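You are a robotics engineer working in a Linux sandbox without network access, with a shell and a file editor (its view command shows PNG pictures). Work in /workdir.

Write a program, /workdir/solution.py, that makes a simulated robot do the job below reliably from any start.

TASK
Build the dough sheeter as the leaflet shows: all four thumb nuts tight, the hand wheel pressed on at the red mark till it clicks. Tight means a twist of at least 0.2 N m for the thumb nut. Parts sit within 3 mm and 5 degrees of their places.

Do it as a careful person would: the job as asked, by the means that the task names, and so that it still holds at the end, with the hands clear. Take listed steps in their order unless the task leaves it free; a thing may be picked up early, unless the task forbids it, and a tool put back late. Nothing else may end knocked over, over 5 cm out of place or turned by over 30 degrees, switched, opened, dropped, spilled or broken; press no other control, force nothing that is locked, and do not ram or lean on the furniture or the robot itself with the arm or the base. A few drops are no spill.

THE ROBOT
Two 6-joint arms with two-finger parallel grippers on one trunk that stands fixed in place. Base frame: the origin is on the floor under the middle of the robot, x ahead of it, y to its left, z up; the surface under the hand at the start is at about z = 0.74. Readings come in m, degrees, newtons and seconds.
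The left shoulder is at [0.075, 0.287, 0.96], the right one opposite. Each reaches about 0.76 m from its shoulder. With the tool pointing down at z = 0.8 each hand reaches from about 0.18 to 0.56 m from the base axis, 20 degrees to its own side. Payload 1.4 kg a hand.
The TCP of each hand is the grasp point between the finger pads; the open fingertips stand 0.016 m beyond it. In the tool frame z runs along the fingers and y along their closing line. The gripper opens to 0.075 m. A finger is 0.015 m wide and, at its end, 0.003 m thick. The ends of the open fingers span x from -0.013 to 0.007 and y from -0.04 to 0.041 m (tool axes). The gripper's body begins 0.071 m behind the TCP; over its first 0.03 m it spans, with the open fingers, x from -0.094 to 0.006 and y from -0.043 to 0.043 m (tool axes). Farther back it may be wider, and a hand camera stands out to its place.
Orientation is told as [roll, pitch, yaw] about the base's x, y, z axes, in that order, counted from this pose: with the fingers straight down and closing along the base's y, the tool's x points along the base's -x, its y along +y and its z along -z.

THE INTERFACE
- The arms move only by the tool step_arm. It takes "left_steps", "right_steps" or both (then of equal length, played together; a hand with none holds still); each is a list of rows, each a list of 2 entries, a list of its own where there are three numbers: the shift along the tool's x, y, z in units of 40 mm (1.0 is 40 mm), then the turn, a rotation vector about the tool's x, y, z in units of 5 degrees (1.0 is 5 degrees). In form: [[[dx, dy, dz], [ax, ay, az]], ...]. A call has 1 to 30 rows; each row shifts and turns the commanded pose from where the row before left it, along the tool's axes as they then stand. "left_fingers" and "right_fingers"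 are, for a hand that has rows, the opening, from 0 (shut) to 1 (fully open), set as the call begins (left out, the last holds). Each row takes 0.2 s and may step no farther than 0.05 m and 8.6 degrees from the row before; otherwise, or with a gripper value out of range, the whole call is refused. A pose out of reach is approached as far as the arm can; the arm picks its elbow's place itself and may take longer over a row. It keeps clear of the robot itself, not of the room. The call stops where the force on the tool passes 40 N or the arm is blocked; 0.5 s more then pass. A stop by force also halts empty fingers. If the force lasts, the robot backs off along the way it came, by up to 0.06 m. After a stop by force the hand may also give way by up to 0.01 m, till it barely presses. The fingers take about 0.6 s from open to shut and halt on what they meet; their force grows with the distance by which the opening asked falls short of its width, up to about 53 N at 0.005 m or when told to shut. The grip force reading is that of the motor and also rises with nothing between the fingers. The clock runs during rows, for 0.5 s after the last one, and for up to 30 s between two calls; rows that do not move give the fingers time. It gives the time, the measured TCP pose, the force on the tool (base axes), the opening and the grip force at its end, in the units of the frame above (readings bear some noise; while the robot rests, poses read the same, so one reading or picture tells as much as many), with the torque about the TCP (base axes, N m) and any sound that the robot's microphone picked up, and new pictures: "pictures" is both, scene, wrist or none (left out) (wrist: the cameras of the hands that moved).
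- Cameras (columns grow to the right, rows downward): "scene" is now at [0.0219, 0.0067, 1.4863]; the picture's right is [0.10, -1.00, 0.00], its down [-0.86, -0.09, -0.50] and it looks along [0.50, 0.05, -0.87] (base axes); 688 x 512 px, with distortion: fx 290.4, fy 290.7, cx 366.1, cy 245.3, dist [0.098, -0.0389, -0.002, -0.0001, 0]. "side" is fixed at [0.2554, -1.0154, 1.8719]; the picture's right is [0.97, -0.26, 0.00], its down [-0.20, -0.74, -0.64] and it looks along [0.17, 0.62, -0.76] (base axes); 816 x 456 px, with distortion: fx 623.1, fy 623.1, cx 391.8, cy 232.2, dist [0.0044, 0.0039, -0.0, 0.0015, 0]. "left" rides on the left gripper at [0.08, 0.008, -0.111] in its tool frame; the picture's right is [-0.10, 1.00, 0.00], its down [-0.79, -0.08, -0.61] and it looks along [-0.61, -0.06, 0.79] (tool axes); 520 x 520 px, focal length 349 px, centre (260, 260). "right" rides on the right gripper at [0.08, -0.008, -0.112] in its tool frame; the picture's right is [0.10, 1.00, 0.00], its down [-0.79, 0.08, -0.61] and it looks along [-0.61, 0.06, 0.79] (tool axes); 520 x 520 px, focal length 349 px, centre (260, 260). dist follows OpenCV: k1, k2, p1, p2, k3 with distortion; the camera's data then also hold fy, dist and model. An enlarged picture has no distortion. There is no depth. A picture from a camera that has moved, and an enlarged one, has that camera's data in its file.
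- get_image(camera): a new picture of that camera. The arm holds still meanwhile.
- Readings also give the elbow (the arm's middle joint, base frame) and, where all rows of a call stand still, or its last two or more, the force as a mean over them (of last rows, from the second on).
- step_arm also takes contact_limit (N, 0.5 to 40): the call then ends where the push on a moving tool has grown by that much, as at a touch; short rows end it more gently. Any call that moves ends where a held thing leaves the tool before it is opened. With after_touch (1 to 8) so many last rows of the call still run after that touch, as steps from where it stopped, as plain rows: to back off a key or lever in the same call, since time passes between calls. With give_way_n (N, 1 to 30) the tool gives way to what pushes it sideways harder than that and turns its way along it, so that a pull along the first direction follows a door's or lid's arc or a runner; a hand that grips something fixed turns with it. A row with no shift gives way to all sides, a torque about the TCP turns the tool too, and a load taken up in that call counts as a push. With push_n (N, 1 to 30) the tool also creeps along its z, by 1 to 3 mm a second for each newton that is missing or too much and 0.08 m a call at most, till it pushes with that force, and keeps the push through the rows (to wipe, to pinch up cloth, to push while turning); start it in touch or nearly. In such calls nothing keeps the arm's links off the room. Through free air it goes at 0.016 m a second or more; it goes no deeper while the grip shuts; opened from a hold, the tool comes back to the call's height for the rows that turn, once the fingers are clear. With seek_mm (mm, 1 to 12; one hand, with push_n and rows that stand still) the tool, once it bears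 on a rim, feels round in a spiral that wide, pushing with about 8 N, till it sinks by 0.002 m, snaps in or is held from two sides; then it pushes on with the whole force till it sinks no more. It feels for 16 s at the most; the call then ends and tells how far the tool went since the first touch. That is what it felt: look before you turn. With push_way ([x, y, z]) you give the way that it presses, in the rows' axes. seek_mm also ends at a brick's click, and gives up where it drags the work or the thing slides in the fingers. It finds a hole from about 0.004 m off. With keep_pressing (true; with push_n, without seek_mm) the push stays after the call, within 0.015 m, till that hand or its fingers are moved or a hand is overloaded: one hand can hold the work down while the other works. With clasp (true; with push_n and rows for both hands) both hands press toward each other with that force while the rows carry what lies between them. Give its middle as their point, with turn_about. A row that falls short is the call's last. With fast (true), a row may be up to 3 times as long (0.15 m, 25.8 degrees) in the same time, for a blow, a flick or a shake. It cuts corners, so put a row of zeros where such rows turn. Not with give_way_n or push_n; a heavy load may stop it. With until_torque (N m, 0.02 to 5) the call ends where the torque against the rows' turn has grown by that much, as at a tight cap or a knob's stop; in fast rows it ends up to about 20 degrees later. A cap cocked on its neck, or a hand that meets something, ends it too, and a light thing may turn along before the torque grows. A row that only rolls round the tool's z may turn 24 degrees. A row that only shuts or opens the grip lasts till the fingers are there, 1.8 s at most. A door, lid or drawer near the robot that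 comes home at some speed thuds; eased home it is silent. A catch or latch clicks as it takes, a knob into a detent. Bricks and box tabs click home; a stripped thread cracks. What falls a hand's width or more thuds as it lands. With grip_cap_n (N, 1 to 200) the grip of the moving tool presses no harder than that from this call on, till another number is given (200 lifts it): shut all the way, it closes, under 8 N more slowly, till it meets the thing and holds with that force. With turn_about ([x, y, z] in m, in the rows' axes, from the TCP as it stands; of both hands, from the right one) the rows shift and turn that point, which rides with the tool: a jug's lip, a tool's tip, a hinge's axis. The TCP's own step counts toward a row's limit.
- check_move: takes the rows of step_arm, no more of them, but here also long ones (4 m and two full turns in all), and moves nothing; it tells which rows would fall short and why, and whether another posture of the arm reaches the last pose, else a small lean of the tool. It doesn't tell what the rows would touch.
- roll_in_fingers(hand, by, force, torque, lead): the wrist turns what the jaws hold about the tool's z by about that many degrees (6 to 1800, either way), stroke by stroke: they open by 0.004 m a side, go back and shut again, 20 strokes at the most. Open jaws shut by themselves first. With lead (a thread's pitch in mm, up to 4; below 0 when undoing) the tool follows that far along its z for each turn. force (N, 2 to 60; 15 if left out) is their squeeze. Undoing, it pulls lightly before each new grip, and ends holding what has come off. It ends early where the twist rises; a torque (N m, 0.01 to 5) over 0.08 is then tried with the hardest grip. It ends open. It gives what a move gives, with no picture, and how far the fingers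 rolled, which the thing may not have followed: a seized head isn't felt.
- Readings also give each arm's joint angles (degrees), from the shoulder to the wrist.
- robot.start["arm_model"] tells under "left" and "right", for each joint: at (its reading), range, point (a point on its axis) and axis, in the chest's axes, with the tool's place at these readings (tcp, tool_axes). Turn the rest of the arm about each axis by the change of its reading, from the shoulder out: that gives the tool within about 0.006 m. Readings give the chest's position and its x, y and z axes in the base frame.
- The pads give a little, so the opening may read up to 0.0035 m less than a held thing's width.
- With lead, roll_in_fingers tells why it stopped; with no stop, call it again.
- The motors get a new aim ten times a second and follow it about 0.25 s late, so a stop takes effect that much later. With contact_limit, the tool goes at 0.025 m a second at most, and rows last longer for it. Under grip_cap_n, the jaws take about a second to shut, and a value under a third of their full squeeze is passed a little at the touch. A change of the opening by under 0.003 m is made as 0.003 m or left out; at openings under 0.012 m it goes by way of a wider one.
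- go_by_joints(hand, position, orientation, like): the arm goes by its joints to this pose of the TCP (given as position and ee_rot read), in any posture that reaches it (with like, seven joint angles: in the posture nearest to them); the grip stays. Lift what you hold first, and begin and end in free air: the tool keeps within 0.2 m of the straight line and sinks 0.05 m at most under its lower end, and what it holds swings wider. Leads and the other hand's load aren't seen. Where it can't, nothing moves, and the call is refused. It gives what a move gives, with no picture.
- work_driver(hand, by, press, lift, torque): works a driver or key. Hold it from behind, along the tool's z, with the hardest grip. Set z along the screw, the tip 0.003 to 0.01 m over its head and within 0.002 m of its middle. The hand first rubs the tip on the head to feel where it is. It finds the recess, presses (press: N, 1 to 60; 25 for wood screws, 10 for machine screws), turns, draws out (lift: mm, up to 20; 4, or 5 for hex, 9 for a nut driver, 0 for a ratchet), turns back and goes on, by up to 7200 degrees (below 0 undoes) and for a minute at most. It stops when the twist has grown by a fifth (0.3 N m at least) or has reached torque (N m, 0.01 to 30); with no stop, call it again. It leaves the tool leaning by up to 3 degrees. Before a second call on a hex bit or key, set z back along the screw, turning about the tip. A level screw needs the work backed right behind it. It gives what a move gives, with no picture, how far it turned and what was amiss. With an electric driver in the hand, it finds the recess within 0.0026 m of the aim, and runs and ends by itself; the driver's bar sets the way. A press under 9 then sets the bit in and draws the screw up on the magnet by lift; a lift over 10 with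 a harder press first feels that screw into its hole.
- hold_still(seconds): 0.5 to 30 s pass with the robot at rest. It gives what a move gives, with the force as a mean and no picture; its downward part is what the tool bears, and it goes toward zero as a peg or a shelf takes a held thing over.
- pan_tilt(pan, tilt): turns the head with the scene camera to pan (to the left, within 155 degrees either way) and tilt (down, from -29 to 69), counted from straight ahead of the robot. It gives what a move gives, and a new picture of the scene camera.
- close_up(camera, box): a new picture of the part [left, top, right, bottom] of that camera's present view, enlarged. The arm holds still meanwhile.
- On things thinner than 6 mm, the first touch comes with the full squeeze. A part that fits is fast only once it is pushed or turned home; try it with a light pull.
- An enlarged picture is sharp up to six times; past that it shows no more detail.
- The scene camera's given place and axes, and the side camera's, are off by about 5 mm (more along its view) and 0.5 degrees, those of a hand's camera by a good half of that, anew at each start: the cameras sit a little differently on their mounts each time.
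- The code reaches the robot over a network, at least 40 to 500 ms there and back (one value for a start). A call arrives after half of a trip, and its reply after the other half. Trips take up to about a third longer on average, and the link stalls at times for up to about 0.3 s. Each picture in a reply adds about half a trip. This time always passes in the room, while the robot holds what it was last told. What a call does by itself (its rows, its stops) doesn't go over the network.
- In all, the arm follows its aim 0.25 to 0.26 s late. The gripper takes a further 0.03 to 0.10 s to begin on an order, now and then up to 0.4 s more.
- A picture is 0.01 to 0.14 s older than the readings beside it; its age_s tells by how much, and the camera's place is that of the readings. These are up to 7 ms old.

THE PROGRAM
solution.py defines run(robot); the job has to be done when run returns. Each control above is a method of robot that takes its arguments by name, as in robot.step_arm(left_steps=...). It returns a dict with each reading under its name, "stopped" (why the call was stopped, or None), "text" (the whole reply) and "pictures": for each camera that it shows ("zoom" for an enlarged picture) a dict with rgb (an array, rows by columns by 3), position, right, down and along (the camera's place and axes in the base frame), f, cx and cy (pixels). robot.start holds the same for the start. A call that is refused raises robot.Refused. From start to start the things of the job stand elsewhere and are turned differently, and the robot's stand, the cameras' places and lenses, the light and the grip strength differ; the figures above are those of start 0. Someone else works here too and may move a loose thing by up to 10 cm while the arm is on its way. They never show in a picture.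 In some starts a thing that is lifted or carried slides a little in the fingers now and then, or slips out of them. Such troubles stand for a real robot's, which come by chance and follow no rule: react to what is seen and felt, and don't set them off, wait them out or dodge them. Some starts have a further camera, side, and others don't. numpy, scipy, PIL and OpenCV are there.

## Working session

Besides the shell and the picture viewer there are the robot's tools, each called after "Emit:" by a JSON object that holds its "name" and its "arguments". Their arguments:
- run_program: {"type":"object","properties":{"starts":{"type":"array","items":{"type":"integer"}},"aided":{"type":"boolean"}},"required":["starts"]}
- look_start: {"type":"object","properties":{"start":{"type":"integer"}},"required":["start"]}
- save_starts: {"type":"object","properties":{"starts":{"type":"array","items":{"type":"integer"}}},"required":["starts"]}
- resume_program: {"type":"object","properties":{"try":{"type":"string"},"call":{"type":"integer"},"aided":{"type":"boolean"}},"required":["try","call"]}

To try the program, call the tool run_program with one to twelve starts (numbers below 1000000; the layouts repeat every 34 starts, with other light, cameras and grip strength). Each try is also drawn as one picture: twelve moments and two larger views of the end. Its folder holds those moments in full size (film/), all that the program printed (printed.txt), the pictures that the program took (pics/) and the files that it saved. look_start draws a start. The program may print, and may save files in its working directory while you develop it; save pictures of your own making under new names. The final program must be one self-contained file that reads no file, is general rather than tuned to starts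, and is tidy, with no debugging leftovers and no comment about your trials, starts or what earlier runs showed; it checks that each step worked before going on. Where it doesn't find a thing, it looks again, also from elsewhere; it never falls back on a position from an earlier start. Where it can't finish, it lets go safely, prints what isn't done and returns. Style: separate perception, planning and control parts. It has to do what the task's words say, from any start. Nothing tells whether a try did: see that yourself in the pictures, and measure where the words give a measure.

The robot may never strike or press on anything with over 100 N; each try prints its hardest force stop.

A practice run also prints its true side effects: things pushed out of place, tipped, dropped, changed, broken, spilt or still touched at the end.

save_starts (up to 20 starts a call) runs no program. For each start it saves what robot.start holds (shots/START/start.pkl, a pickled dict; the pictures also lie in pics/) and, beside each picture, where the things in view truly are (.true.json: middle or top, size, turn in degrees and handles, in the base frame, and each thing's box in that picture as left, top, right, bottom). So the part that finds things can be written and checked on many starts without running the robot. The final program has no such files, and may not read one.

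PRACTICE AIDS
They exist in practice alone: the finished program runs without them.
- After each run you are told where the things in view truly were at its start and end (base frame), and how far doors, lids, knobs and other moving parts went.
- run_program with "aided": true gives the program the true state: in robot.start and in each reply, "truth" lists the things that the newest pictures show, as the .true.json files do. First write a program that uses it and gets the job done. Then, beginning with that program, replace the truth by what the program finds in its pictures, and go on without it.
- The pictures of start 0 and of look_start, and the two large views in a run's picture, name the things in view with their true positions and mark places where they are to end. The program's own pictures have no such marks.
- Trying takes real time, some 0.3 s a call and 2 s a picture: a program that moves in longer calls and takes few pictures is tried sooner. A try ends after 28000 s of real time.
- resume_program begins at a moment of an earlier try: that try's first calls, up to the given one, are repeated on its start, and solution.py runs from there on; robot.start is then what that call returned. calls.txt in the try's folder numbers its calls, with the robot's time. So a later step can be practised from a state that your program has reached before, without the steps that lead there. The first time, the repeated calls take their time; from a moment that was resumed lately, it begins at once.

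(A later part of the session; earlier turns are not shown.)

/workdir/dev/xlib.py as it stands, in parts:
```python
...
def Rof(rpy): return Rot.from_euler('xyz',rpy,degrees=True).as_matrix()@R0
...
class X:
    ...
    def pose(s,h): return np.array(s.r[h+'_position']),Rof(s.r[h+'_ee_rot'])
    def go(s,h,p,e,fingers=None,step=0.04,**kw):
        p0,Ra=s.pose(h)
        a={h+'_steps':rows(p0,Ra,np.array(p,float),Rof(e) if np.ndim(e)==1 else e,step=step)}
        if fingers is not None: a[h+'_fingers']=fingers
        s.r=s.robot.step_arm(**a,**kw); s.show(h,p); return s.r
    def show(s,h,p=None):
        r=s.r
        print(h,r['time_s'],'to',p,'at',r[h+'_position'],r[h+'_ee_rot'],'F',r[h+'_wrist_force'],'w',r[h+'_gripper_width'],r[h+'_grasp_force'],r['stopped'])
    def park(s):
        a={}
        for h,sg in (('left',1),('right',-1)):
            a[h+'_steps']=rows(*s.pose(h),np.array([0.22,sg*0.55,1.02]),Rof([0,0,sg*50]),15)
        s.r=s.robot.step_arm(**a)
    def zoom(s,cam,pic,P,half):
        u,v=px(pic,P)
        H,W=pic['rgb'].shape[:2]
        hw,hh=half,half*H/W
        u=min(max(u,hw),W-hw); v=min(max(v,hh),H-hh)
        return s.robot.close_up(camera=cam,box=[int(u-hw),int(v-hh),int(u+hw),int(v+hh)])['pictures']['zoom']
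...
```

View /tmp/a.png

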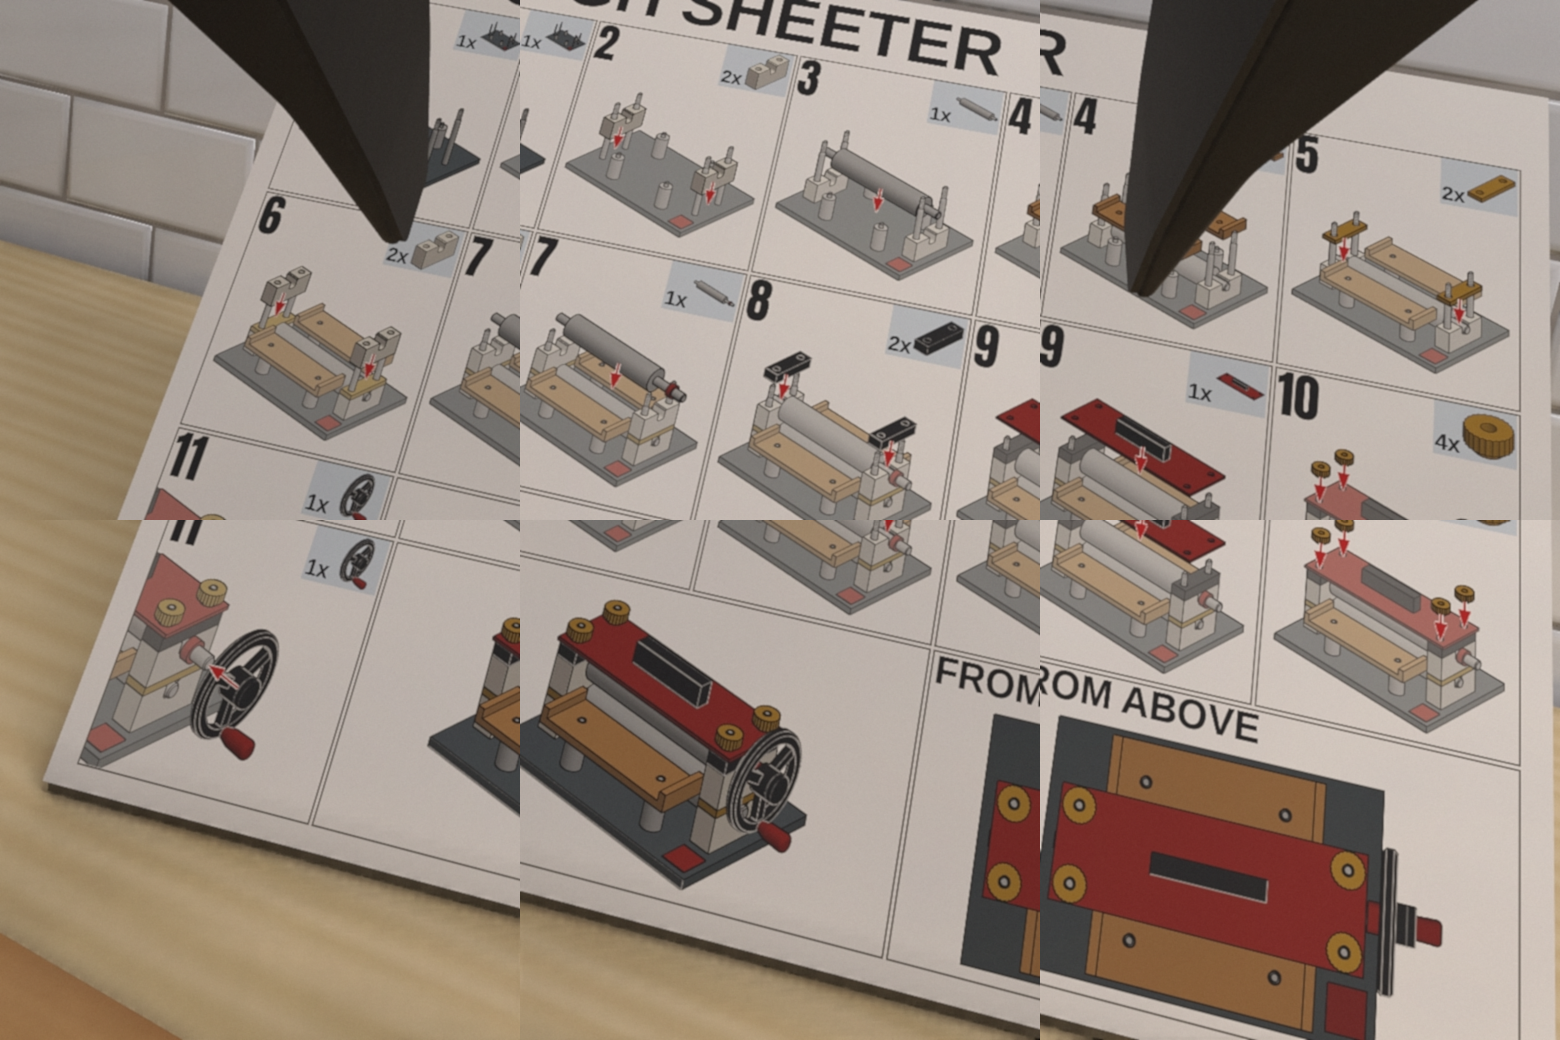

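```bash
cd /workdir; python3 - <<'E'
import pickle,numpy as np
from scipy.spatial.transform import Rotation as Rot
np.set_printoptions(precision=4,suppress=True,linewidth=160)
# bring each model to the reference posture q=[0,0,0,90,90,90,0]
ref=np.array([0,0,0,90,90,90,0.])
for h in ('left','right'):
  acc=[]
  for s in range(20):
    m=pickle.load(open(f'shots/{s}/start.pkl','rb'))['arm_model'][h]
    P=np.array(m['point']);A=np.array(m['axis']);t=np.array(m['tcp']);T=np.array(m['tool_axes'])
    for j in range(7):
        if j==2: continue
        R=Rot.from_rotvec(A[j]/np.linalg.norm(A[j])*np.radians(ref[j]-m['at'][j])).as_matrix()
        c=P[j].copy()
        P[j+1:]=(P[j+1:]-c)@R.T+c; A[j+1:]=A[j+1:]@R.T; t=R@(t-c)+c; T=T@R.T
    acc.append(np.vstack([P,A,t,T]))
  acc=np.array(acc); print(h); print(np.hstack([acc.mean(0),acc.std(0)]))
  print(m['range'])
E
python3 -c "import numba" ; python3 -c "import torch"; which gcc g++ cc; pip list 2>/dev/null | head -50
```

```text
left
[[ 0.06    0.3    -0.0409  0.      0.      0.    ]
 [ 0.08    0.3    -0.      0.      0.      0.    ]
 [ 0.08    0.3    -0.      0.      0.      0.    ]
 [ 0.08    0.3     0.264   0.      0.      0.    ]
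 [ 0.325   0.3     0.324   0.      0.      0.    ]
 [ 0.3645  0.3     0.25    0.      0.      0.    ]
 [ 0.325   0.3     0.2147  0.      0.      0.    ]
 [ 0.      0.     -1.      0.      0.      0.    ]
 [-0.      1.      0.      0.0001  0.      0.    ]
 [ 0.      0.      0.      0.      0.      0.    ]
 [-0.      1.     -0.      0.0001  0.      0.    ]
 [-0.      1.     -0.      0.0001  0.      0.    ]
 [ 1.      0.      0.      0.      0.0001  0.0001]
 [-0.     -0.      1.      0.0001  0.0001  0.    ]
 [ 0.281   0.3     0.0837  0.      0.      0.    ]
 [-1.     -0.     -0.      0.      0.0001  0.0001]
 [-0.      1.      0.      0.0001  0.      0.0001]
 [ 0.      0.     -1.      0.0001  0.0001  0.    ]]
[[-148.0, 173.0], [-88.0, 118.0], [0.0, 0.0], [2.0, 175.0], [-88.0, 88.0], [2.0, 178.0], [-118.0, 118.0]]
right
[[ 0.06   -0.3    -0.0409  0.      0.      0.    ]
 [ 0.08   -0.3     0.      0.      0.      0.    ]
 [ 0.08   -0.3     0.      0.      0.      0.    ]
 [ 0.08   -0.3     0.264   0.      0.      0.    ]
 [ 0.325  -0.3     0.324   0.      0.      0.    ]
 [ 0.3645 -0.3     0.25    0.      0.      0.    ]
 [ 0.325  -0.3     0.2147  0.      0.      0.    ]
 [ 0.      0.      1.      0.      0.      0.    ]
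 [-0.      1.      0.      0.0001  0.      0.    ]
 [ 0.      0.      0.      0.      0.      0.    ]
 [-0.      1.      0.      0.0001  0.      0.    ]
 [-0.      1.      0.      0.0001  0.      0.    ]
 [-1.     -0.     -0.      0.      0.0001  0.0001]
 [ 0.     -0.     -1.      0.0001  0.0001  0.    ]
 [ 0.281  -0.3     0.0837  0.      0.      0.    ]
 [-1.      0.     -0.      0.      0.0001  0.0001]
 [-0.      1.     -0.      0.0001  0.      0.    ]
 [ 0.     -0.     -1.      0.0001  0.0001  0.    ]]
[[-148.0, 173.0], [-88.0, 118.0], [0.0, 0.0], [2.0, 175.0], [-88.0, 88.0], [2.0, 178.0], [-118.0, 118.0]]Traceback (most recent call last):
  File "<string>", line 1, in <module>
    import numba
ModuleNotFoundError: No module named 'numba'
Traceback (most recent call last):
  File "<string>", line 1, in <module>
    import torch
ModuleNotFoundError: No module named 'torch'
which: no gcc in (/usr/local/sbin:/usr/local/bin:/usr/sbin:/usr/bin:/sbin:/bin)
which: no g++ in (/usr/local/sbin:/usr/local/bin:/usr/sbin:/usr/bin:/sbin:/bin)
which: no cc in (/usr/local/sbin:/usr/local/bin:/usr/sbin:/usr/bin:/sbin:/bin)
```

```bash
cd /workdir; cat > dev/kin.py <<'E'
import numpy as np
from scipy.spatial.transform import Rotation as Rot
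R0=np.diag([-1.,1,-1])
SIDE={'left':1,'right':-1}
LO=np.radians([-148,-88,2,-88,-88,-118]); HI=np.radians([148,118,175,88,88,118])
def rx(a): c,s=np.cos(a),np.sin(a); return np.array([[1,0,0],[0,c,-s],[0,s,c]])
def ry(a): c,s=np.cos(a),np.sin(a); return np.array([[c,0,s],[0,1,0],[-s,0,c]])
def rz(a): c,s=np.cos(a),np.sin(a); return np.array([[c,-s,0],[s,c,0],[0,0,1]])
def canon(h,q):
    s=-SIDE[h]
    return np.radians([s*q[0],q[1],q[3],q[4],s*(q[5]-90),s*q[6]])
def fk(h,a,full=False):
    p0=np.array([0.06,0.3*SIDE[h],0.96]); R1=rz(a[0])
    p1=p0+R1@[0.02,0,0]; R2=R1@ry(a[1])
    p2=p1+R2@[0,0,0.264]; R3=R2@ry(a[2])
    p3=p2+R3@[-0.06,0,0.245]; R4=R3@ry(a[3]-np.pi)
    p4=p3+R4@[0,0,-0.074]; R5=R4@rx(-a[4]); R6=R5@rz(-a[5])
    p=p4+R6@[-0.044,0,-0.1663]
    if full: return p,R6@R0,[p0,p1,p2,p3,p4,p4],[R1[:,2],R1[:,1],R1[:,1],R1[:,1],-R4[:,0],-R5[:,2]]
    return p,R6@R0
def ik(h,p,R):
    w=p+R@[-0.044,0,-0.1663]-[0.06,0.3*SIDE[h],0.96]
    a0=np.arctan2(w[1],w[0]); Rl=rz(-a0)@R@R0
    z=Rl[:,2]
    a4=np.arcsin(np.clip(z[1],-1,1)); pit=np.arctan2(z[0],z[2])
    M=(ry(pit)@rx(-a4)).T@Rl
    a5=-np.arctan2(M[1,0],M[0,0])
    r=np.hypot(w[0],w[1])-0.02+0.074*np.sin(pit); zz=w[2]+0.074*np.cos(pit)
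    L1,L2=0.264,np.hypot(0.245,0.06); d=np.hypot(r,zz)
    c=(d*d-L1*L1-L2*L2)/(2*L1*L2)
    if abs(c)>1: return None
    e=np.arccos(c); a2=e+np.arctan2(0.06,0.245)
    a1=np.arctan2(r,zz)-np.arctan2(L2*np.sin(e),L1+L2*np.cos(e))
    return np.array([a0,a1,a2,pit+np.pi-a1-a2,a4,a5])
def margin(h,p,R):
    a=ik(h,np.array(p,float),R)
    if a is None: return -99
    return np.degrees(min((a-LO).min(),(HI-a).min(),a[2]-np.radians(24)))
E
python3 - <<'E'
import sys; sys.path.insert(0,'/workdir/dev')
from kin import *; from xlib import *
for h,q,p,e in (('left',[40.9, 11.2, 0.0, 82.4, 86.4, 90.2, 40.7],[0.258, 0.0911, 1.0232],[0.1,-0.1,-0.2]),('right',[27.3, 54.4, 0.0, 35.0, 84.7, 91.3, 26.8],[0.4654, -0.0726, 0.9323],[1.5, -5.8, 0.4])):
    a=canon(h,q); P,R=fk(h,a); print(P,rpy(R),p,e, np.degrees(a), np.degrees(ik(h,P,R)))
# reach in x along the shoulder line, vs height and tilt
for z in (0.75,0.8,0.85,0.9,0.95):
    print(z,[ (t,round(max([x for x in np.arange(0.3,0.85,0.005) if margin('left',[x,0.3,z],Rof([0,-t,0]))>3] or [0]),3)) for t in (0,10,20,30,40,50,60)])
E
```

```text
[0.2579 0.0914 1.0231] [ 0.1516 -0.1304 -0.2002] [0.258, 0.0911, 1.0232] [0.1, -0.1, -0.2] [-40.9  11.2  82.4  86.4  -0.2 -40.7] [-40.9  11.2  82.4  86.4  -0.2 -40.7]
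[ 0.4656 -0.0726  0.9328] [ 1.5094 -5.8501  0.3559] [0.4654, -0.0726, 0.9323] [1.5, -5.8, 0.4] [27.3 54.4 35.  84.7  1.3 26.8] [27.3 54.4 35.  84.7  1.3 26.8]
0.75 [(0, np.float64(0.545)), (10, np.float64(0.59)), (20, np.float64(0.63)), (30, np.float64(0.67)), (40, np.float64(0.71)), (50, np.float64(0.745)), (60, np.float64(0.775))]
0.8 [(0, np.float64(0.54)), (10, np.float64(0.58)), (20, np.float64(0.625)), (30, np.float64(0.67)), (40, np.float64(0.71)), (50, np.float64(0.745)), (60, np.float64(0.775))]
0.85 [(0, np.float64(0.53)), (10, np.float64(0.57)), (20, np.float64(0.615)), (30, np.float64(0.66)), (40, np.float64(0.7)), (50, np.float64(0.74)), (60, np.float64(0.775))]
0.9 [(0, np.float64(0.505)), (10, np.float64(0.555)), (20, np.float64(0.6)), (30, np.float64(0.645)), (40, np.float64(0.69)), (50, np.float64(0.73)), (60, np.float64(0.765))]
0.95 [(0, np.float64(0.465)), (10, np.float64(0.53)), (20, np.float64(0.575)), (30, np.float64(0.625)), (40, np.float64(0.67)), (50, np.float64(0.715)), (60, np.float64(0.755))]
```

```bash
cd /workdir; cat > solution.py <<'E'
import sys,os
sys.path.insert(0,'/workdir/dev')
from xlib import *
from kin import margin
def run(robot):
    x=X(robot); x.park(); L=[]
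    def keep(tag,pic): L.append((tag,pic,{k:v for k,v in x.r.items() if k not in('pictures','text')}))
    x.r=robot.pan_tilt(pan=-15,tilt=55); sc=x.r['pictures']['scene']
    sd=robot.start['pictures']['side']
    for p,e,f in (([0.45,-0.2,0.95],[0,-30,0],1),([0.45,-0.15,0.95],[80,0,0],0.3),([0.45,-0.15,0.95],[0,-80,0],0.3),):
        if e[0]==80: e=Rot.from_euler('z',0,degrees=True).as_matrix()@Rof([70,0,0])
        print(margin('right',p,Rof(e) if np.ndim(e)==1 else e))
        x.go('right',p,e,fingers=f,pictures='wrist'); keep('w',x.r['pictures']['right'])
        P,R=x.pose('right'); c=P+R@[0,0,-0.08]
        keep('gs',x.zoom('scene',sc,c,90)); keep('gd',x.zoom('side',sd,c,130))
    pickle.dump(L,open('log.pkl','wb'))
E
```

```text
(no output)
```

Emit:
{"name": "run_program", "arguments": {"starts": [0]}}

```text
start 0: the program ran to its end; ended at 18 s after 11 calls; force stops 0; side effects: none; picture: runs/005_start0/film.png
truly, at the start (base frame, m): sheeter base middle [0.45, 0.02, 0.804], turned -90.0 degrees; bearing block middle [0.327, -0.244, 0.758], turned -8.0 degrees; bearing block middle [0.329, -0.348, 0.758], turned 65.0 degrees; bearing block middle [0.512, -0.445, 0.758], turned -31.0 degrees; bearing block middle [0.478, -0.251, 0.758], turned 11.0 degrees; gap spacer middle [0.717, -0.374, 0.744], turned -79.0 degrees; clamp bar middle [0.329, -0.482, 0.748], turned -32.0 degrees; dough board middle [0.606, 0.082, 0.749], turned 86.0 degrees; gap spacer middle [0.431, -0.144, 0.744], turned 94.0 degrees; clamp bar middle [0.444, -0.384, 0.748], turned -174.0 degrees; dough board middle [0.629, -0.11, 0.749], turned -90.0 degrees; plain roller middle [0.416, 0.286, 0.766], turned -90.0 degrees; drive roller middle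 [0.431, 0.209, 0.766], turned -90.0 degrees; roller guard middle [0.407, 0.492, 0.754], turned -143.0 degrees; thumb nut middle [0.304, 0.126, 0.747], turned -1.0 degrees; thumb nut middle [0.303, 0.017, 0.747], turned 62.0 degrees
truly, at the end (base frame, m): sheeter base middle [0.45, 0.02, 0.804], turned -90.0 degrees; bearing block middle [0.327, -0.244, 0.758], turned -8.0 degrees; bearing block middle [0.329, -0.348, 0.758], turned 65.0 degrees; bearing block middle [0.512, -0.445, 0.758], turned -31.0 degrees; bearing block middle [0.478, -0.251, 0.758], turned 11.0 degrees; gap spacer middle [0.717, -0.374, 0.744], turned -79.0 degrees; clamp bar middle [0.329, -0.482, 0.748], turned -32.0 degrees; dough board middle [0.606, 0.082, 0.749], turned 86.0 degrees; gap spacer middle [0.431, -0.144, 0.744], turned 94.0 degrees; clamp bar middle [0.444, -0.384, 0.748], turned -174.0 degrees; dough board middle [0.629, -0.11, 0.749], turned -90.0 degrees; plain roller middle [0.416, 0.286, 0.766], turned -90.0 degrees; drive roller middle [0.431, 0.209, 0.766], turned -90.0 degrees; roller guard middle [0.407, 0.492, 0.754], turned -143.0 degrees; thumb nut middle [0.304, 0.126, 0.747], turned -1.0 degrees; thumb nut middle [0.303, 0.017, 0.747], turned 62.0 degrees
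49.36804480700621
right 8.5 to [0.45, -0.2, 0.95] at [0.4494, -0.1988, 0.9508] [0.4, -29.8, -0.3] F [-1.4, -0.5, -0.7] w 0.075 0.0 None
18.016423499917728
right 12.5 to [0.45, -0.15, 0.95] at [0.4499, -0.1498, 0.9514] [69.6, -0.2, 0.3] F [-2.4, 1.2, -0.5] w 0.0224 0.2 None
26.975558938855464
right 17.0 to [0.45, -0.15, 0.95] at [0.4504, -0.1511, 0.9496] [3.0, -80.1, -2.8] F [0.1, -0.1, 1.3] w 0.0224 0.1 None
```

```bash
cd /workdir; python3 - <<'E'
import pickle,cv2,numpy as np
L=pickle.load(open('runs/005_start0/log.pkl','rb'))
ims=[cv2.resize(p['rgb'],(int(p['rgb'].shape[1]*450/p['rgb'].shape[0]),450)) for t,p,r in L]
g=lambda i:(255*(i/255.)**0.6).astype(np.uint8)
rows=[np.hstack(ims[i:i+3]) for i in (0,3,6)]
w=min(r.shape[1] for r in rows)
cv2.imwrite('/tmp/a.png',g(np.vstack([r[:,:w] for r in rows]))[...,::-1])
E
```

```text
(no output)
```

View /tmp/a.png

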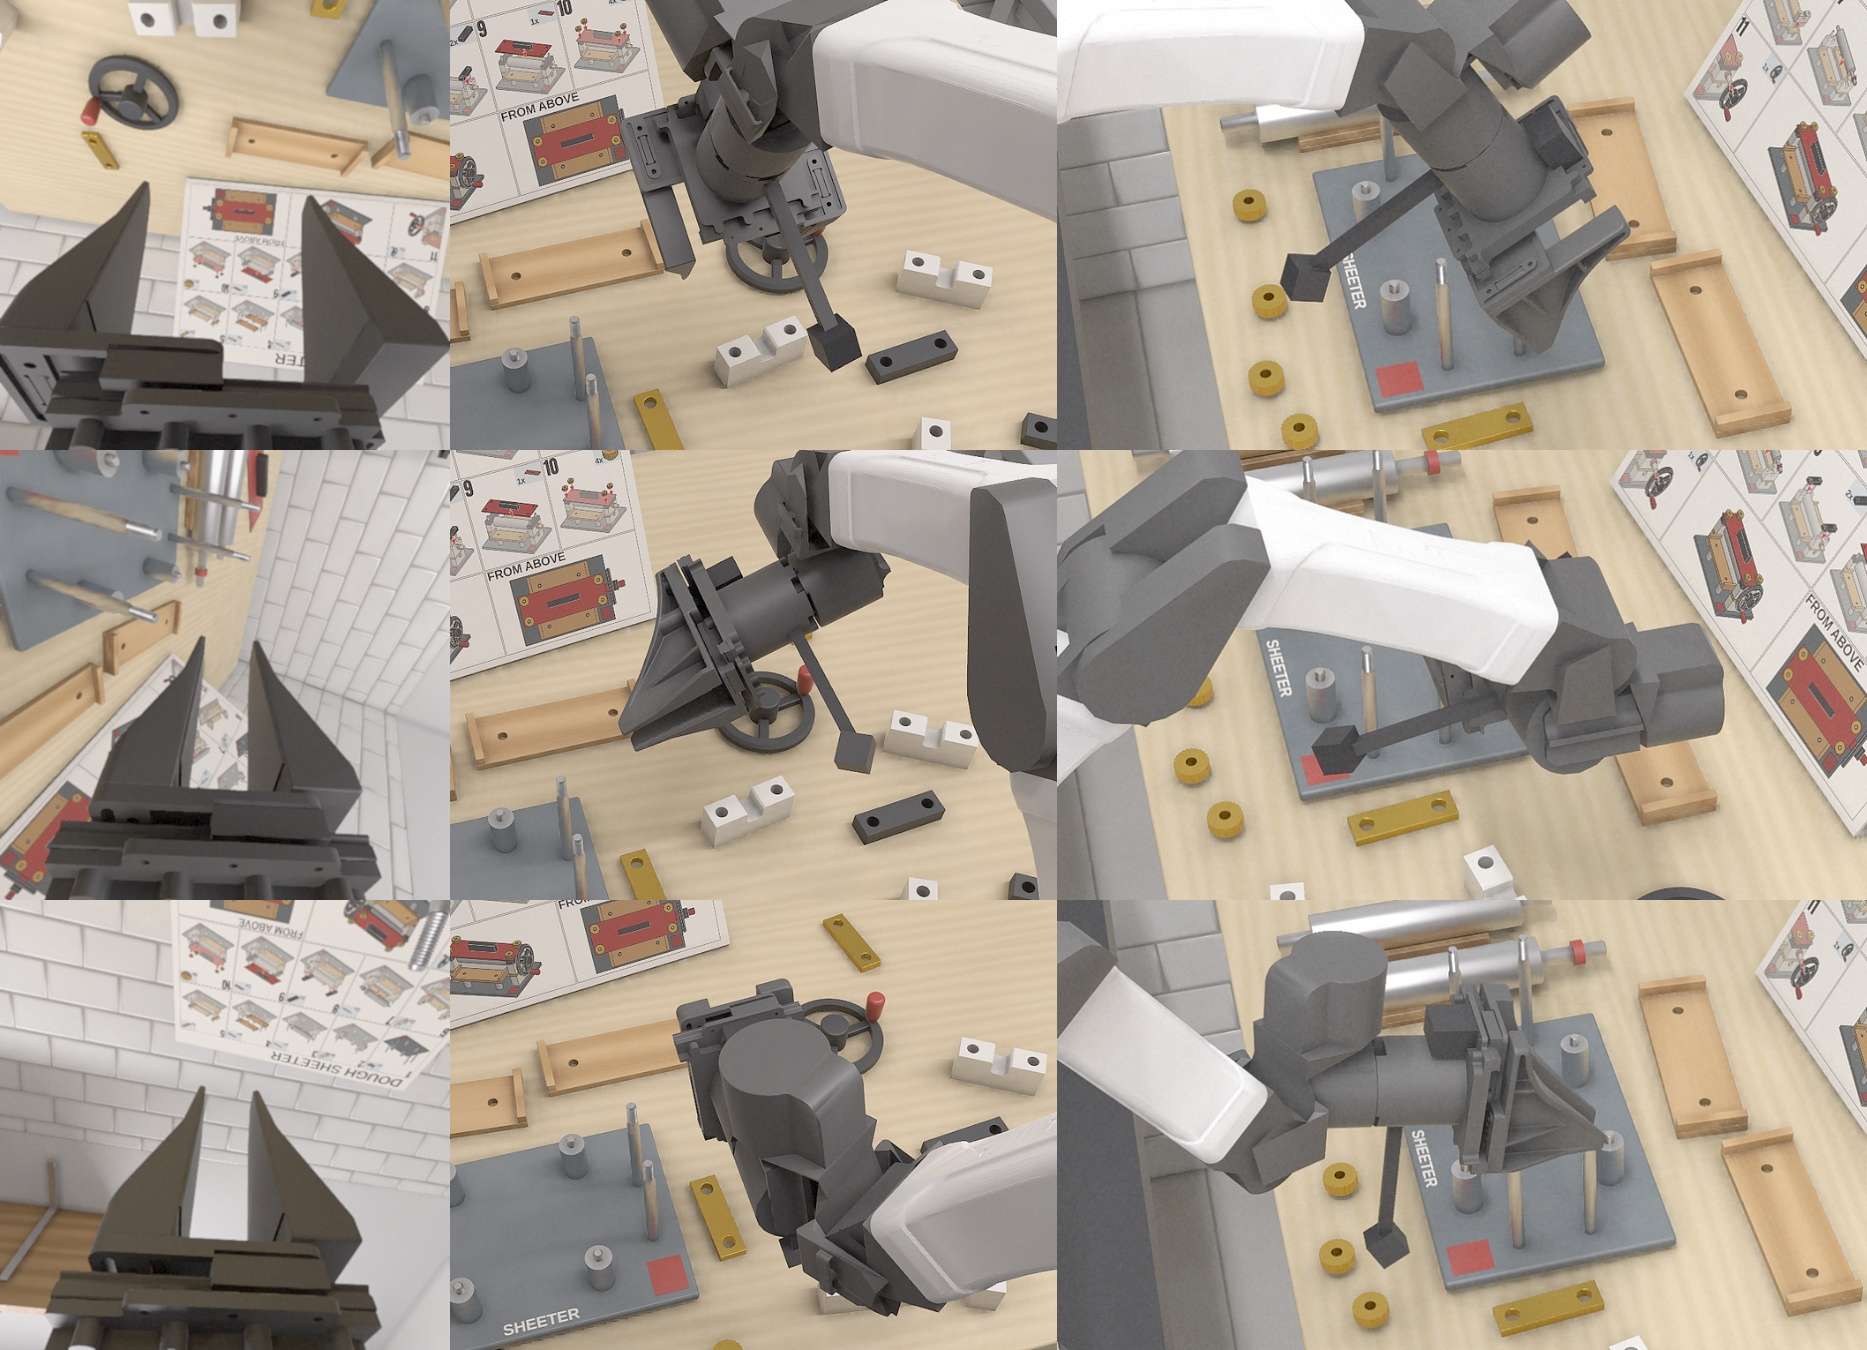

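```bash
cd /workdir; cat > solution.py <<'E'
import sys,os
sys.path.insert(0,'/workdir/dev')
from xlib import *
from kin import margin
def run(robot):
    x=X(robot); x.park(); L=[]
    def keep(tag,pic): L.append((tag,pic,{k:v for k,v in x.r.items() if k not in('pictures','text')}))
    x.r=robot.pan_tilt(pan=0,tilt=58); sc=x.r['pictures']['scene']; keep('scene',sc)
    keep('s_base',x.zoom('scene',sc,[0.45,0.02,0.79],62))
    keep('s_wheel',x.zoom('scene',sc,[0.6,-0.28,0.76],57))
    keep('s_roll',x.zoom('scene',sc,[0.43,0.25,0.76],70))
    keep('s_guard',x.zoom('scene',sc,[0.41,0.49,0.76],65))
    def visit(h,p,e,tag,zooms=()):
        print(tag,margin(h,p,Rof(e)))
        r=x.go(h,p,e,pictures='wrist'); pic=r['pictures'][h]; keep(tag+'_'+h,pic)
        for i,(P,half) in enumerate(zooms): keep(f'{tag}_z{i}',x.zoom(h,pic,P,half))
    visit('right',[0.42,-0.25,0.87],[0,0,0],'blocks',[([0.478,-0.251,0.77],90)])
    visit('right',[0.43,-0.2,0.85],[0,0,60],'spacer',[([0.431,-0.144,0.75],100)])
    visit('right',[0.42,-0.36,0.84],[0,0,0],'clamp',[([0.444,-0.384,0.75],120)])
    visit('right',[0.58,-0.28,0.88],[0,-20,0],'wheel',[([0.6,-0.28,0.76],110)])
    visit('right',[0.58,-0.36,0.88],[0,-25,50],'wheel2',[([0.6,-0.28,0.76],110)])
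    visit('right',[0.58,-0.14,0.90],[0,-30,20],'board',[([0.63,-0.11,0.75],170)])
    visit('right',[0.45,-0.12,0.95],[0,-15,20],'base0')
    visit('right',[0.42,-0.06,0.93],[0,-10,50],'base1',[([0.422,-0.088,0.86],60)])
    visit('right',[0.42,0.02,0.95],[0,-15,30],'base2')
    visit('right',[0.40,0.0,1.0],[0,-20,0],'base3')
    visit('right',[0.33,-0.05,0.83],[0,0,20],'nut',[([0.303,-0.04,0.75],70)])
    visit('right',[0.35,-0.2,0.95],[0,0,0],'up')
    x.go('right',[0.22,-0.55,1.02],[0,0,-50])
    visit('left',[0.45,0.45,0.95],[0,-10,0],'guard',[([0.407,0.492,0.75],200)])
    visit('left',[0.42,0.25,0.9],[0,0,0],'roll')
    visit('left',[0.53,0.27,0.88],[0,-20,-70],'roll2',[([0.55,0.209,0.766],80)])
    visit('left',[0.33,0.28,0.86],[0,0,-70],'roll3',[([0.31,0.25,0.766],120)])
    visit('left',[0.35,0.2,0.95],[0,0,-30],'base4')
    visit('left',[0.45,0.13,0.94],[0,-15,0],'base5',[([0.45,0.128,0.86],80)])
    visit('left',[0.45,0.05,0.94],[0,-15,-60],'base6')
    visit('left',[0.45,-0.08,0.94],[0,-25,0],'base7')
    visit('left',[0.40,0.05,1.0],[0,-15,-20],'base8')
    x.go('left',[0.4,0.2,0.92],[0,-10,0])
    for d in [0,0,0.5,0.5,0.5,0.5,0.5,0.5,-0.5,-0.5,-0.5,-0.5,-0.5,-0.5,2,2,-2,-2,0,0]:
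        x.r=robot.step_arm(left_steps=[[[d/40,d/40,0],[0,0,0]]]); x.show('left',d)
    pickle.dump(L,open('log.pkl','wb'))
E
```

```text
(no output)
```

Emit:
{"name": "run_program", "arguments": {"starts": [0]}}

```text
start 0: the program ran to its end; ended at 85 s after 61 calls; force stops 0; side effects: none; picture: runs/006_start0/film.png
truly, at the start (base frame, m): sheeter base middle [0.45, 0.02, 0.804], turned -90.0 degrees; bearing block middle [0.327, -0.244, 0.758], turned -8.0 degrees; bearing block middle [0.329, -0.348, 0.758], turned 65.0 degrees; bearing block middle [0.512, -0.445, 0.758], turned -31.0 degrees; bearing block middle [0.478, -0.251, 0.758], turned 11.0 degrees; gap spacer middle [0.717, -0.374, 0.744], turned -79.0 degrees; clamp bar middle [0.329, -0.482, 0.748], turned -32.0 degrees; dough board middle [0.606, 0.082, 0.749], turned 86.0 degrees; gap spacer middle [0.431, -0.144, 0.744], turned 94.0 degrees; clamp bar middle [0.444, -0.384, 0.748], turned -174.0 degrees; dough board middle [0.629, -0.11, 0.749], turned -90.0 degrees; plain roller middle [0.416, 0.286, 0.766], turned -90.0 degrees; drive roller middle [0.431, 0.209, 0.766], turned -90.0 degrees; roller guard middle [0.407, 0.492, 0.754], turned -143.0 degrees; thumb nut middle [0.304, 0.126, 0.747], turned -1.0 degrees; thumb nut middle [0.303, 0.017, 0.747], turned 62.0 degrees
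truly, at the end (base frame, m): sheeter base middle [0.45, 0.02, 0.804], turned -90.0 degrees; bearing block middle [0.327, -0.244, 0.758], turned -8.0 degrees; bearing block middle [0.329, -0.348, 0.758], turned 65.0 degrees; bearing block middle [0.512, -0.445, 0.758], turned -31.0 degrees; bearing block middle [0.478, -0.251, 0.758], turned 11.0 degrees; gap spacer middle [0.717, -0.374, 0.744], turned -79.0 degrees; clamp bar middle [0.329, -0.482, 0.748], turned -32.0 degrees; dough board middle [0.606, 0.082, 0.749], turned 86.0 degrees; gap spacer middle [0.431, -0.144, 0.744], turned 94.0 degrees; clamp bar middle [0.444, -0.384, 0.748], turned -174.0 degrees; dough board middle [0.629, -0.11, 0.749], turned -90.0 degrees; plain roller middle [0.416, 0.286, 0.766], turned -90.0 degrees; drive roller middle [0.431, 0.209, 0.766], turned -90.0 degrees; roller guard middle [0.407, 0.492, 0.754], turned -143.0 degrees; thumb nut middle [0.304, 0.126, 0.747], turned -1.0 degrees; thumb nut middle [0.303, 0.017, 0.747], turned 62.0 degrees
e
base6 19.199180709460954
left 57.6 to [0.45, 0.05, 0.94] at [0.4524, 0.051, 0.9409] [0.5, -15.3, -59.6] F [0.3, 0.1, -0.3] w 0.075 0.1 None
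base7 -99
left 60.2 to [0.45, -0.08, 0.94] at [0.4479, -0.0637, 0.9394] [0.5, -23.6, -8.2] F [-0.7, 0.6, 0.3] w 0.075 0.2 None
base8 12.782745574172683
left 62.1 to [0.4, 0.05, 1.0] at [0.3978, 0.0504, 0.9998] [0.3, -15.1, -19.6] F [0.4, -0.4, 0.7] w 0.075 0.1 None
left 64.2 to [0.4, 0.2, 0.92] at [0.4027, 0.201, 0.9221] [0.2, -9.9, -0.2] F [2.0, -0.4, 0.1] w 0.075 0.1 None
left 65.2 to 0 at [0.4027, 0.2013, 0.9219] [0.3, -9.8, -0.1] F [0.5, -0.2, 0.8] w 0.075 0.1 None
left 66.2 to 0 at [0.4026, 0.2013, 0.9219] [0.3, -9.8, -0.1] F [0.7, 0.2, 0.2] w 0.075 0.1 None
left 67.3 to 0.5 at [0.4026, 0.2013, 0.9219] [0.3, -9.8, -0.1] F [-0.1, -0.4, 0.4] w 0.075 0.0 None
left 68.3 to 0.5 at [0.4017, 0.2018, 0.921] [0.3, -9.8, -0.2] F [2.4, -0.9, 1.1] w 0.075 0.0 None
left 69.4 to 0.5 at [0.4015, 0.2027, 0.9203] [0.3, -9.7, -0.2] F [0.7, 0.2, 0.9] w 0.075 0.0 None
left 70.4 to 0.5 at [0.4015, 0.2027, 0.9203] [0.3, -9.7, -0.2] F [1.2, -1.3, -0.2] w 0.075 0.0 None
left 71.4 to 0.5 at [0.4005, 0.2035, 0.9201] [0.3, -9.7, -0.2] F [-0.2, -0.3, -0.2] w 0.075 0.0 None
left 72.6 to 0.5 at [0.4006, 0.204, 0.9205] [0.3, -9.8, -0.2] F [2.1, -0.5, -0.5] w 0.075 0.1 None
left 73.6 to -0.5 at [0.401, 0.2037, 0.9202] [0.3, -9.8, -0.3] F [-2.0, 0.6, -1.1] w 0.075 0.1 None
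left 74.7 to -0.5 at [0.4014, 0.2035, 0.9207] [0.3, -9.8, -0.3] F [-0.7, 0.3, -0.4] w 0.075 0.1 None
left 75.8 to -0.5 at [0.4014, 0.2035, 0.9207] [0.3, -9.8, -0.3] F [0.4, 0.2, 0.8] w 0.075 0.1 None
left 76.9 to -0.5 at [0.4026, 0.2024, 0.9208] [0.3, -9.9, -0.4] F [-0.5, 0.1, 0.2] w 0.075 0.0 None
left 77.9 to -0.5 at [0.4032, 0.2017, 0.9217] [0.2, -9.9, -0.4] F [-1.7, -0.5, 0.0] w 0.075 0.1 None
left 79.0 to -0.5 at [0.4036, 0.2014, 0.922] [0.2, -10.0, -0.4] F [0.2, 0.4, -0.1] w 0.075 0.1 None
left 80.0 to 2 at [0.4016, 0.2029, 0.9217] [0.3, -9.8, -0.3] F [2.5, -0.8, -0.7] w 0.075 0.1 None
left 81.0 to 2 at [0.3993, 0.2042, 0.9207] [0.3, -9.7, -0.3] F [0.6, -0.5, 1.0] w 0.075 0.1 None
left 82.0 to -2 at [0.4014, 0.2032, 0.9219] [0.3, -9.9, -0.3] F [-1.1, 0.0, -0.4] w 0.075 0.1 None
left 83.0 to -2 at [0.4038, 0.2012, 0.922] [0.2, -10.0, -0.4] F [-1.0, 0.9, -1.1] w 0.075 0.1 None
left 84.0 to 0 at [0.4038, 0.2012, 0.9221] [0.2, -10.0, -0.4] F [-0.3, 0.9, -0.1] w 0.075 0.1 None
left 85.0 to 0 at [0.4039, 0.2012, 0.9221] [0.2, -10.0, -0.4] F [-0.1, 0.3, -1.1] w 0.075 0.2 None
```

```bash
cd /workdir; cat > dev/sheet.py <<'E'
import pickle,cv2,numpy as np,sys
def sheet(ims,tags=None,cols=3,h=520,out='/tmp/a.png'):
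    o=[]
    for i,im in enumerate(ims):
        w=int(round(im.shape[1]*h/im.shape[0])); im=cv2.resize(np.ascontiguousarray(im),(w,h),interpolation=cv2.INTER_AREA if h<im.shape[0] else cv2.INTER_CUBIC)
        if tags: cv2.putText(im,str(tags[i]),(4,16),0,0.55,(0,255,255),2)
        o.append(im)
    W=max(i.shape[1] for i in o)
    o=[np.pad(i,((0,0),(0,W-i.shape[1]),(0,0))) for i in o]
    while len(o)%cols: o.append(np.zeros_like(o[0]))
    cv2.imwrite(out,np.vstack([np.hstack(o[i:i+cols]) for i in range(0,len(o),cols)])[...,::-1])
E
python3 - <<'E'
import sys; sys.path.insert(0,'dev')
from sheet import *
L=pickle.load(open('runs/006_start0/log.pkl','rb'))
print([t for t,_,_ in L])
S=[l for l in L if '_z' in l[0]]
sheet([l[1]['rgb'] for l in S],[l[0] for l in S],4,470)
E
```

```text
['scene', 's_base', 's_wheel', 's_roll', 's_guard', 'blocks_right', 'blocks_z0', 'spacer_right', 'spacer_z0', 'clamp_right', 'clamp_z0', 'wheel_right', 'wheel_z0', 'wheel2_right', 'wheel2_z0', 'board_right', 'board_z0', 'base0_right', 'base1_right', 'base1_z0', 'base2_right', 'base3_right', 'nut_right', 'nut_z0', 'up_right', 'guard_left', 'guard_z0', 'roll_left', 'roll2_left', 'roll2_z0', 'roll3_left', 'roll3_z0', 'base4_left', 'base5_left', 'base5_z0', 'base6_left', 'base7_left', 'base8_left']
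```

View /tmp/a.png

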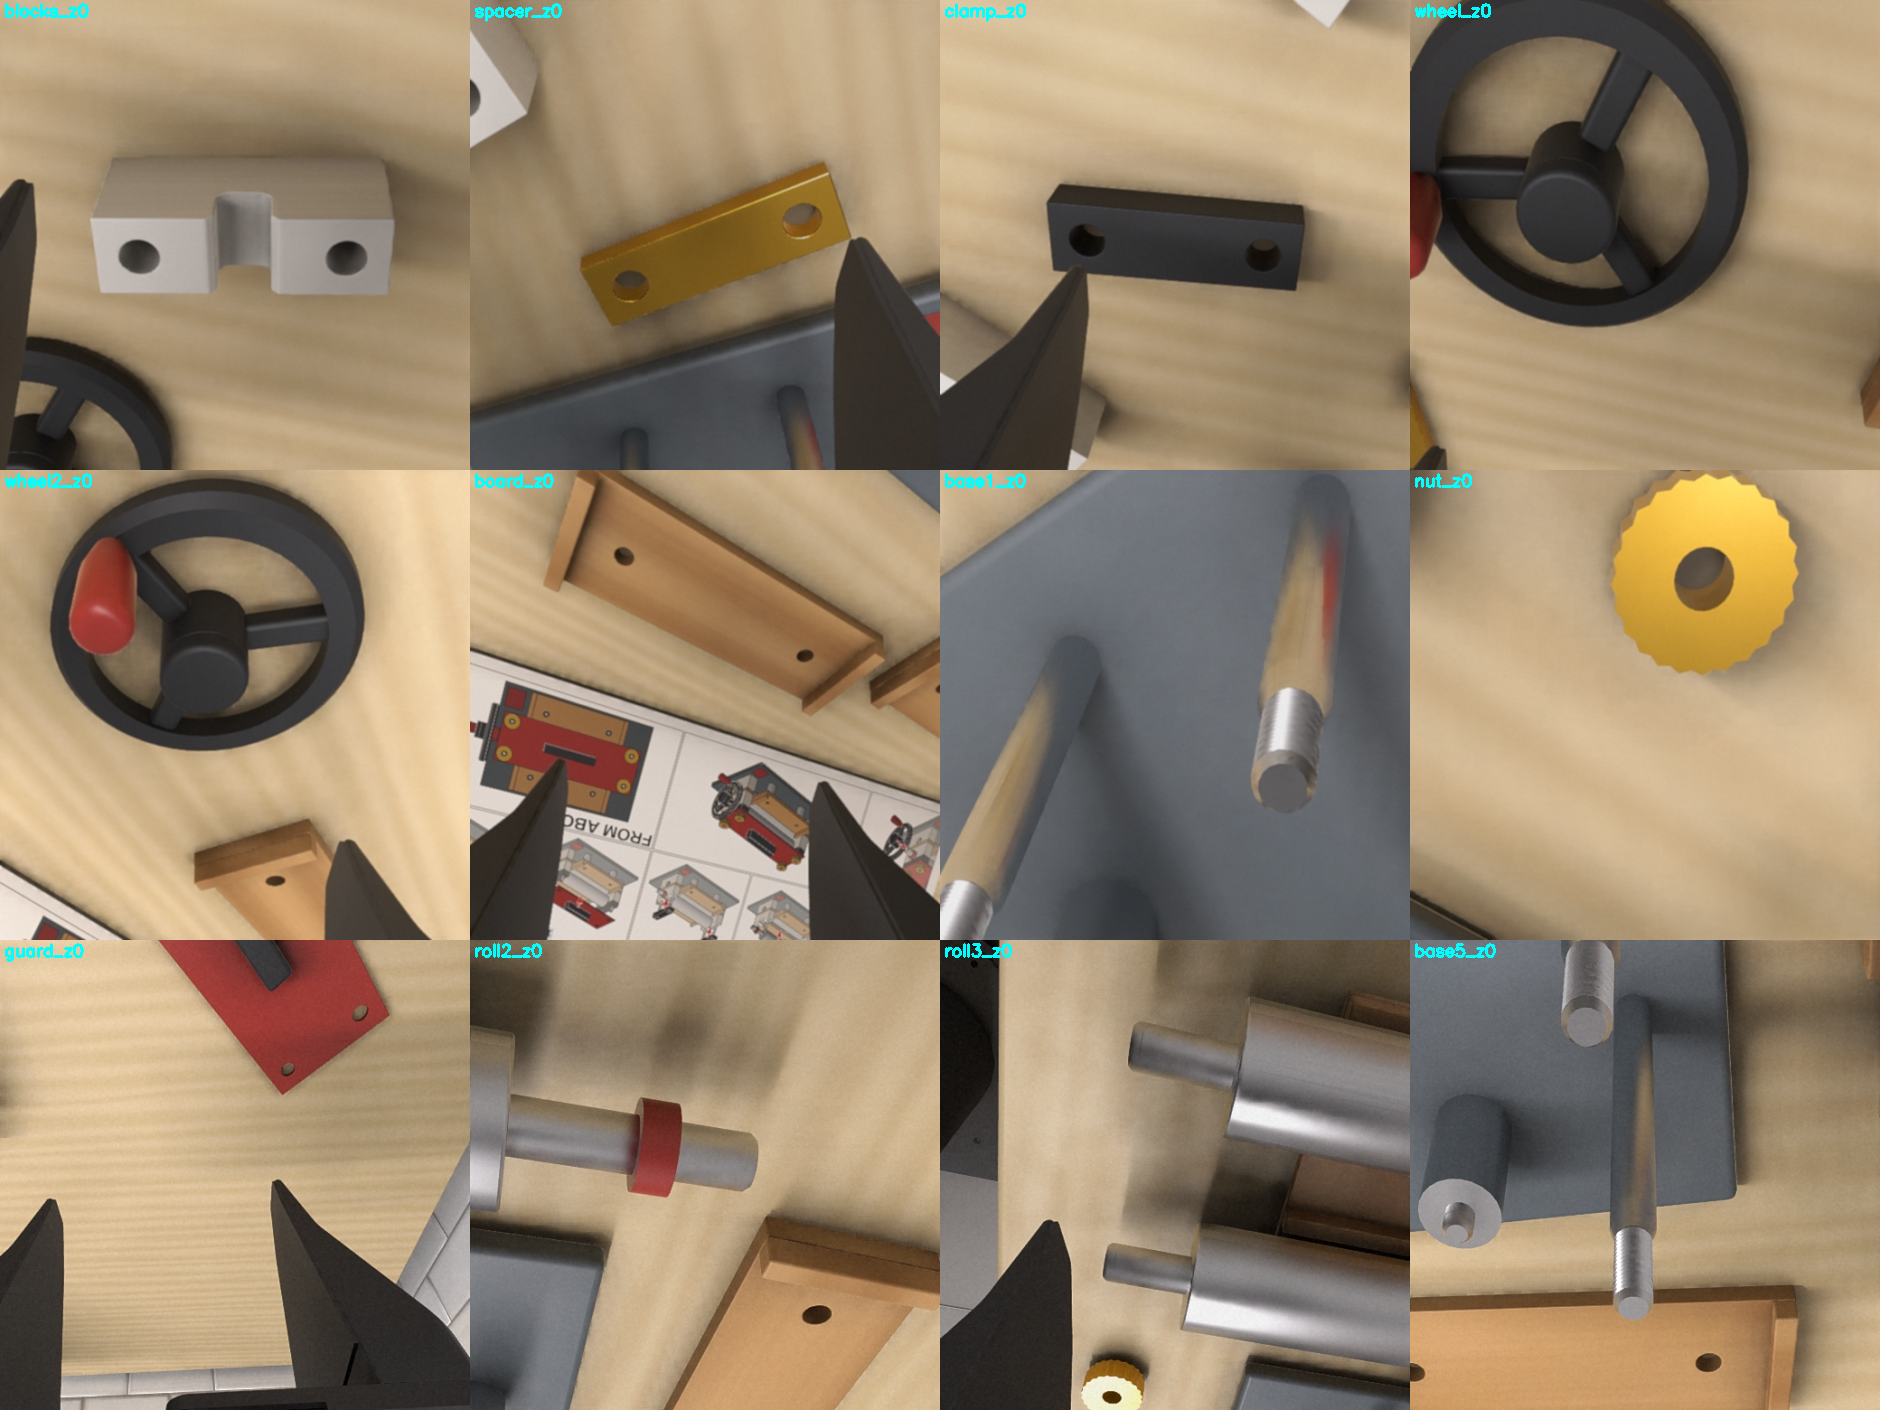

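```bash
cd /workdir; python3 - <<'E'
import sys; sys.path.insert(0,'dev')
from sheet import *
ims=[pickle.load(open(f'shots/{s}/start.pkl','rb'))['pictures']['scene']['rgb'][60:340,110:600] for s in range(20)]
sheet(ims,list(range(20)),4,250)
for s in range(20):
    p=pickle.load(open(f'shots/{s}/start.pkl','rb'))['pictures']
    q=p['scene']; print(s,q['position'],q['f'],q['fy'],q['cx'],q['cy'],q['dist'],q['rgb'].shape,p['left']['f'],p['right']['f'],p['left']['rgb'].shape,p['left'].get('dist'))
E
```

```text
0 [0.0219 0.0067 1.4863] 290.4 290.7 366.1 245.3 [ 0.098  -0.0389 -0.002  -0.0001  0.    ] (512, 688, 3) 348.6 348.6 (520, 520, 3) None
1 [2.1200e-02 8.0000e-04 1.4853e+00] 285.6 285.9 366.1 245.3 [ 0.098  -0.0389 -0.002  -0.0001  0.    ] (512, 688, 3) 348.6 348.6 (520, 520, 3) None
2 [0.0213 0.0074 1.4858] 332.8 333.1 366.1 245.3 [ 0.098  -0.0389 -0.002  -0.0001  0.    ] (512, 688, 3) 348.6 348.6 (520, 520, 3) None
3 [ 0.0241 -0.0023  1.4882] 336.5 336.9 366.1 245.3 [ 0.098  -0.0389 -0.002  -0.0001  0.    ] (512, 688, 3) 348.6 348.6 (520, 520, 3) None
4 [0.0224 0.0043 1.4866] 315.3 315.6 366.1 245.3 [ 0.098  -0.0389 -0.002  -0.0001  0.    ] (512, 688, 3) 348.6 348.6 (520, 520, 3) None
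5 [0.0267 0.0068 1.4913] 299.7 300.0 366.1 245.3 [ 0.098  -0.0389 -0.002  -0.0001  0.    ] (512, 688, 3) 348.6 348.6 (520, 520, 3) None
6 [0.0247 0.0052 1.489 ] 320.5 320.8 366.1 245.3 [ 0.098  -0.0389 -0.002  -0.0001  0.    ] (512, 688, 3) 348.6 348.6 (520, 520, 3) None
7 [0.0186 0.0109 1.4837] 343.6 344.0 366.1 245.3 [ 0.098  -0.0389 -0.002  -0.0001  0.    ] (512, 688, 3) 348.6 348.6 (520, 520, 3) None
8 [ 0.0224 -0.0055  1.4867] 290.5 290.9 366.1 245.3 [ 0.098  -0.0389 -0.002  -0.0001  0.    ] (512, 688, 3) 348.6 348.6 (520, 520, 3) None
9 [ 2.9600e-02 -3.0000e-04  1.4944e+00] 327.1 327.5 366.1 245.3 [ 0.098  -0.0389 -0.002  -0.0001  0.    ] (512, 688, 3) 348.6 348.6 (520, 520, 3) None
10 [0.0266 0.0061 1.4912] 335.2 335.6 366.1 245.3 [ 0.098  -0.0389 -0.002  -0.0001  0.    ] (512, 688, 3) 348.6 348.6 (520, 520, 3) None
11 [0.0206 0.0033 1.4848] 304.2 304.5 366.1 245.3 [ 0.098  -0.0389 -0.002  -0.0001  0.    ] (512, 688, 3) 348.6 348.6 (520, 520, 3) None
12 [0.0217 0.0037 1.4858] 347.2 347.6 366.1 245.3 [ 0.098  -0.0389 -0.002  -0.0001  0.    ] (512, 688, 3) 348.6 348.6 (520, 520, 3) None
13 [0.0181 0.0092 1.483 ] 303.8 304.1 366.1 245.3 [ 0.098  -0.0389 -0.002  -0.0001  0.    ] (512, 688, 3) 348.6 348.6 (520, 520, 3) None
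14 [0.0192 0.0197 1.4862] 330.6 331.0 366.1 245.3 [ 0.098  -0.0389 -0.002  -0.0001  0.    ] (512, 688, 3) 348.6 348.6 (520, 520, 3) None
15 [ 0.0234 -0.0036  1.4876] 346.8 347.2 366.1 245.3 [ 0.098  -0.0389 -0.002  -0.0001  0.    ] (512, 688, 3) 348.6 348.6 (520, 520, 3) None
16 [0.0239 0.01   1.4887] 282.2 282.5 366.1 245.3 [ 0.098  -0.0389 -0.002  -0.0001  0.    ] (512, 688, 3) 348.6 348.6 (520, 520, 3) None
17 [0.0179 0.0114 1.4832] 304.8 305.1 366.1 245.3 [ 0.098  -0.0389 -0.002  -0.0001  0.    ] (512, 688, 3) 348.6 348.6 (520, 520, 3) None
18 [ 0.0202 -0.0038  1.4845] 337.5 337.9 366.1 245.3 [ 0.098  -0.0389 -0.002  -0.0001  0.    ] (512, 688, 3) 348.6 348.6 (520, 520, 3) None
19 [0.0175 0.002  1.4819] 303.0 303.3 366.1 245.3 [ 0.098  -0.0389 -0.002  -0.0001  0.    ] (512, 688, 3) 348.6 348.6 (520, 520, 3) None
```

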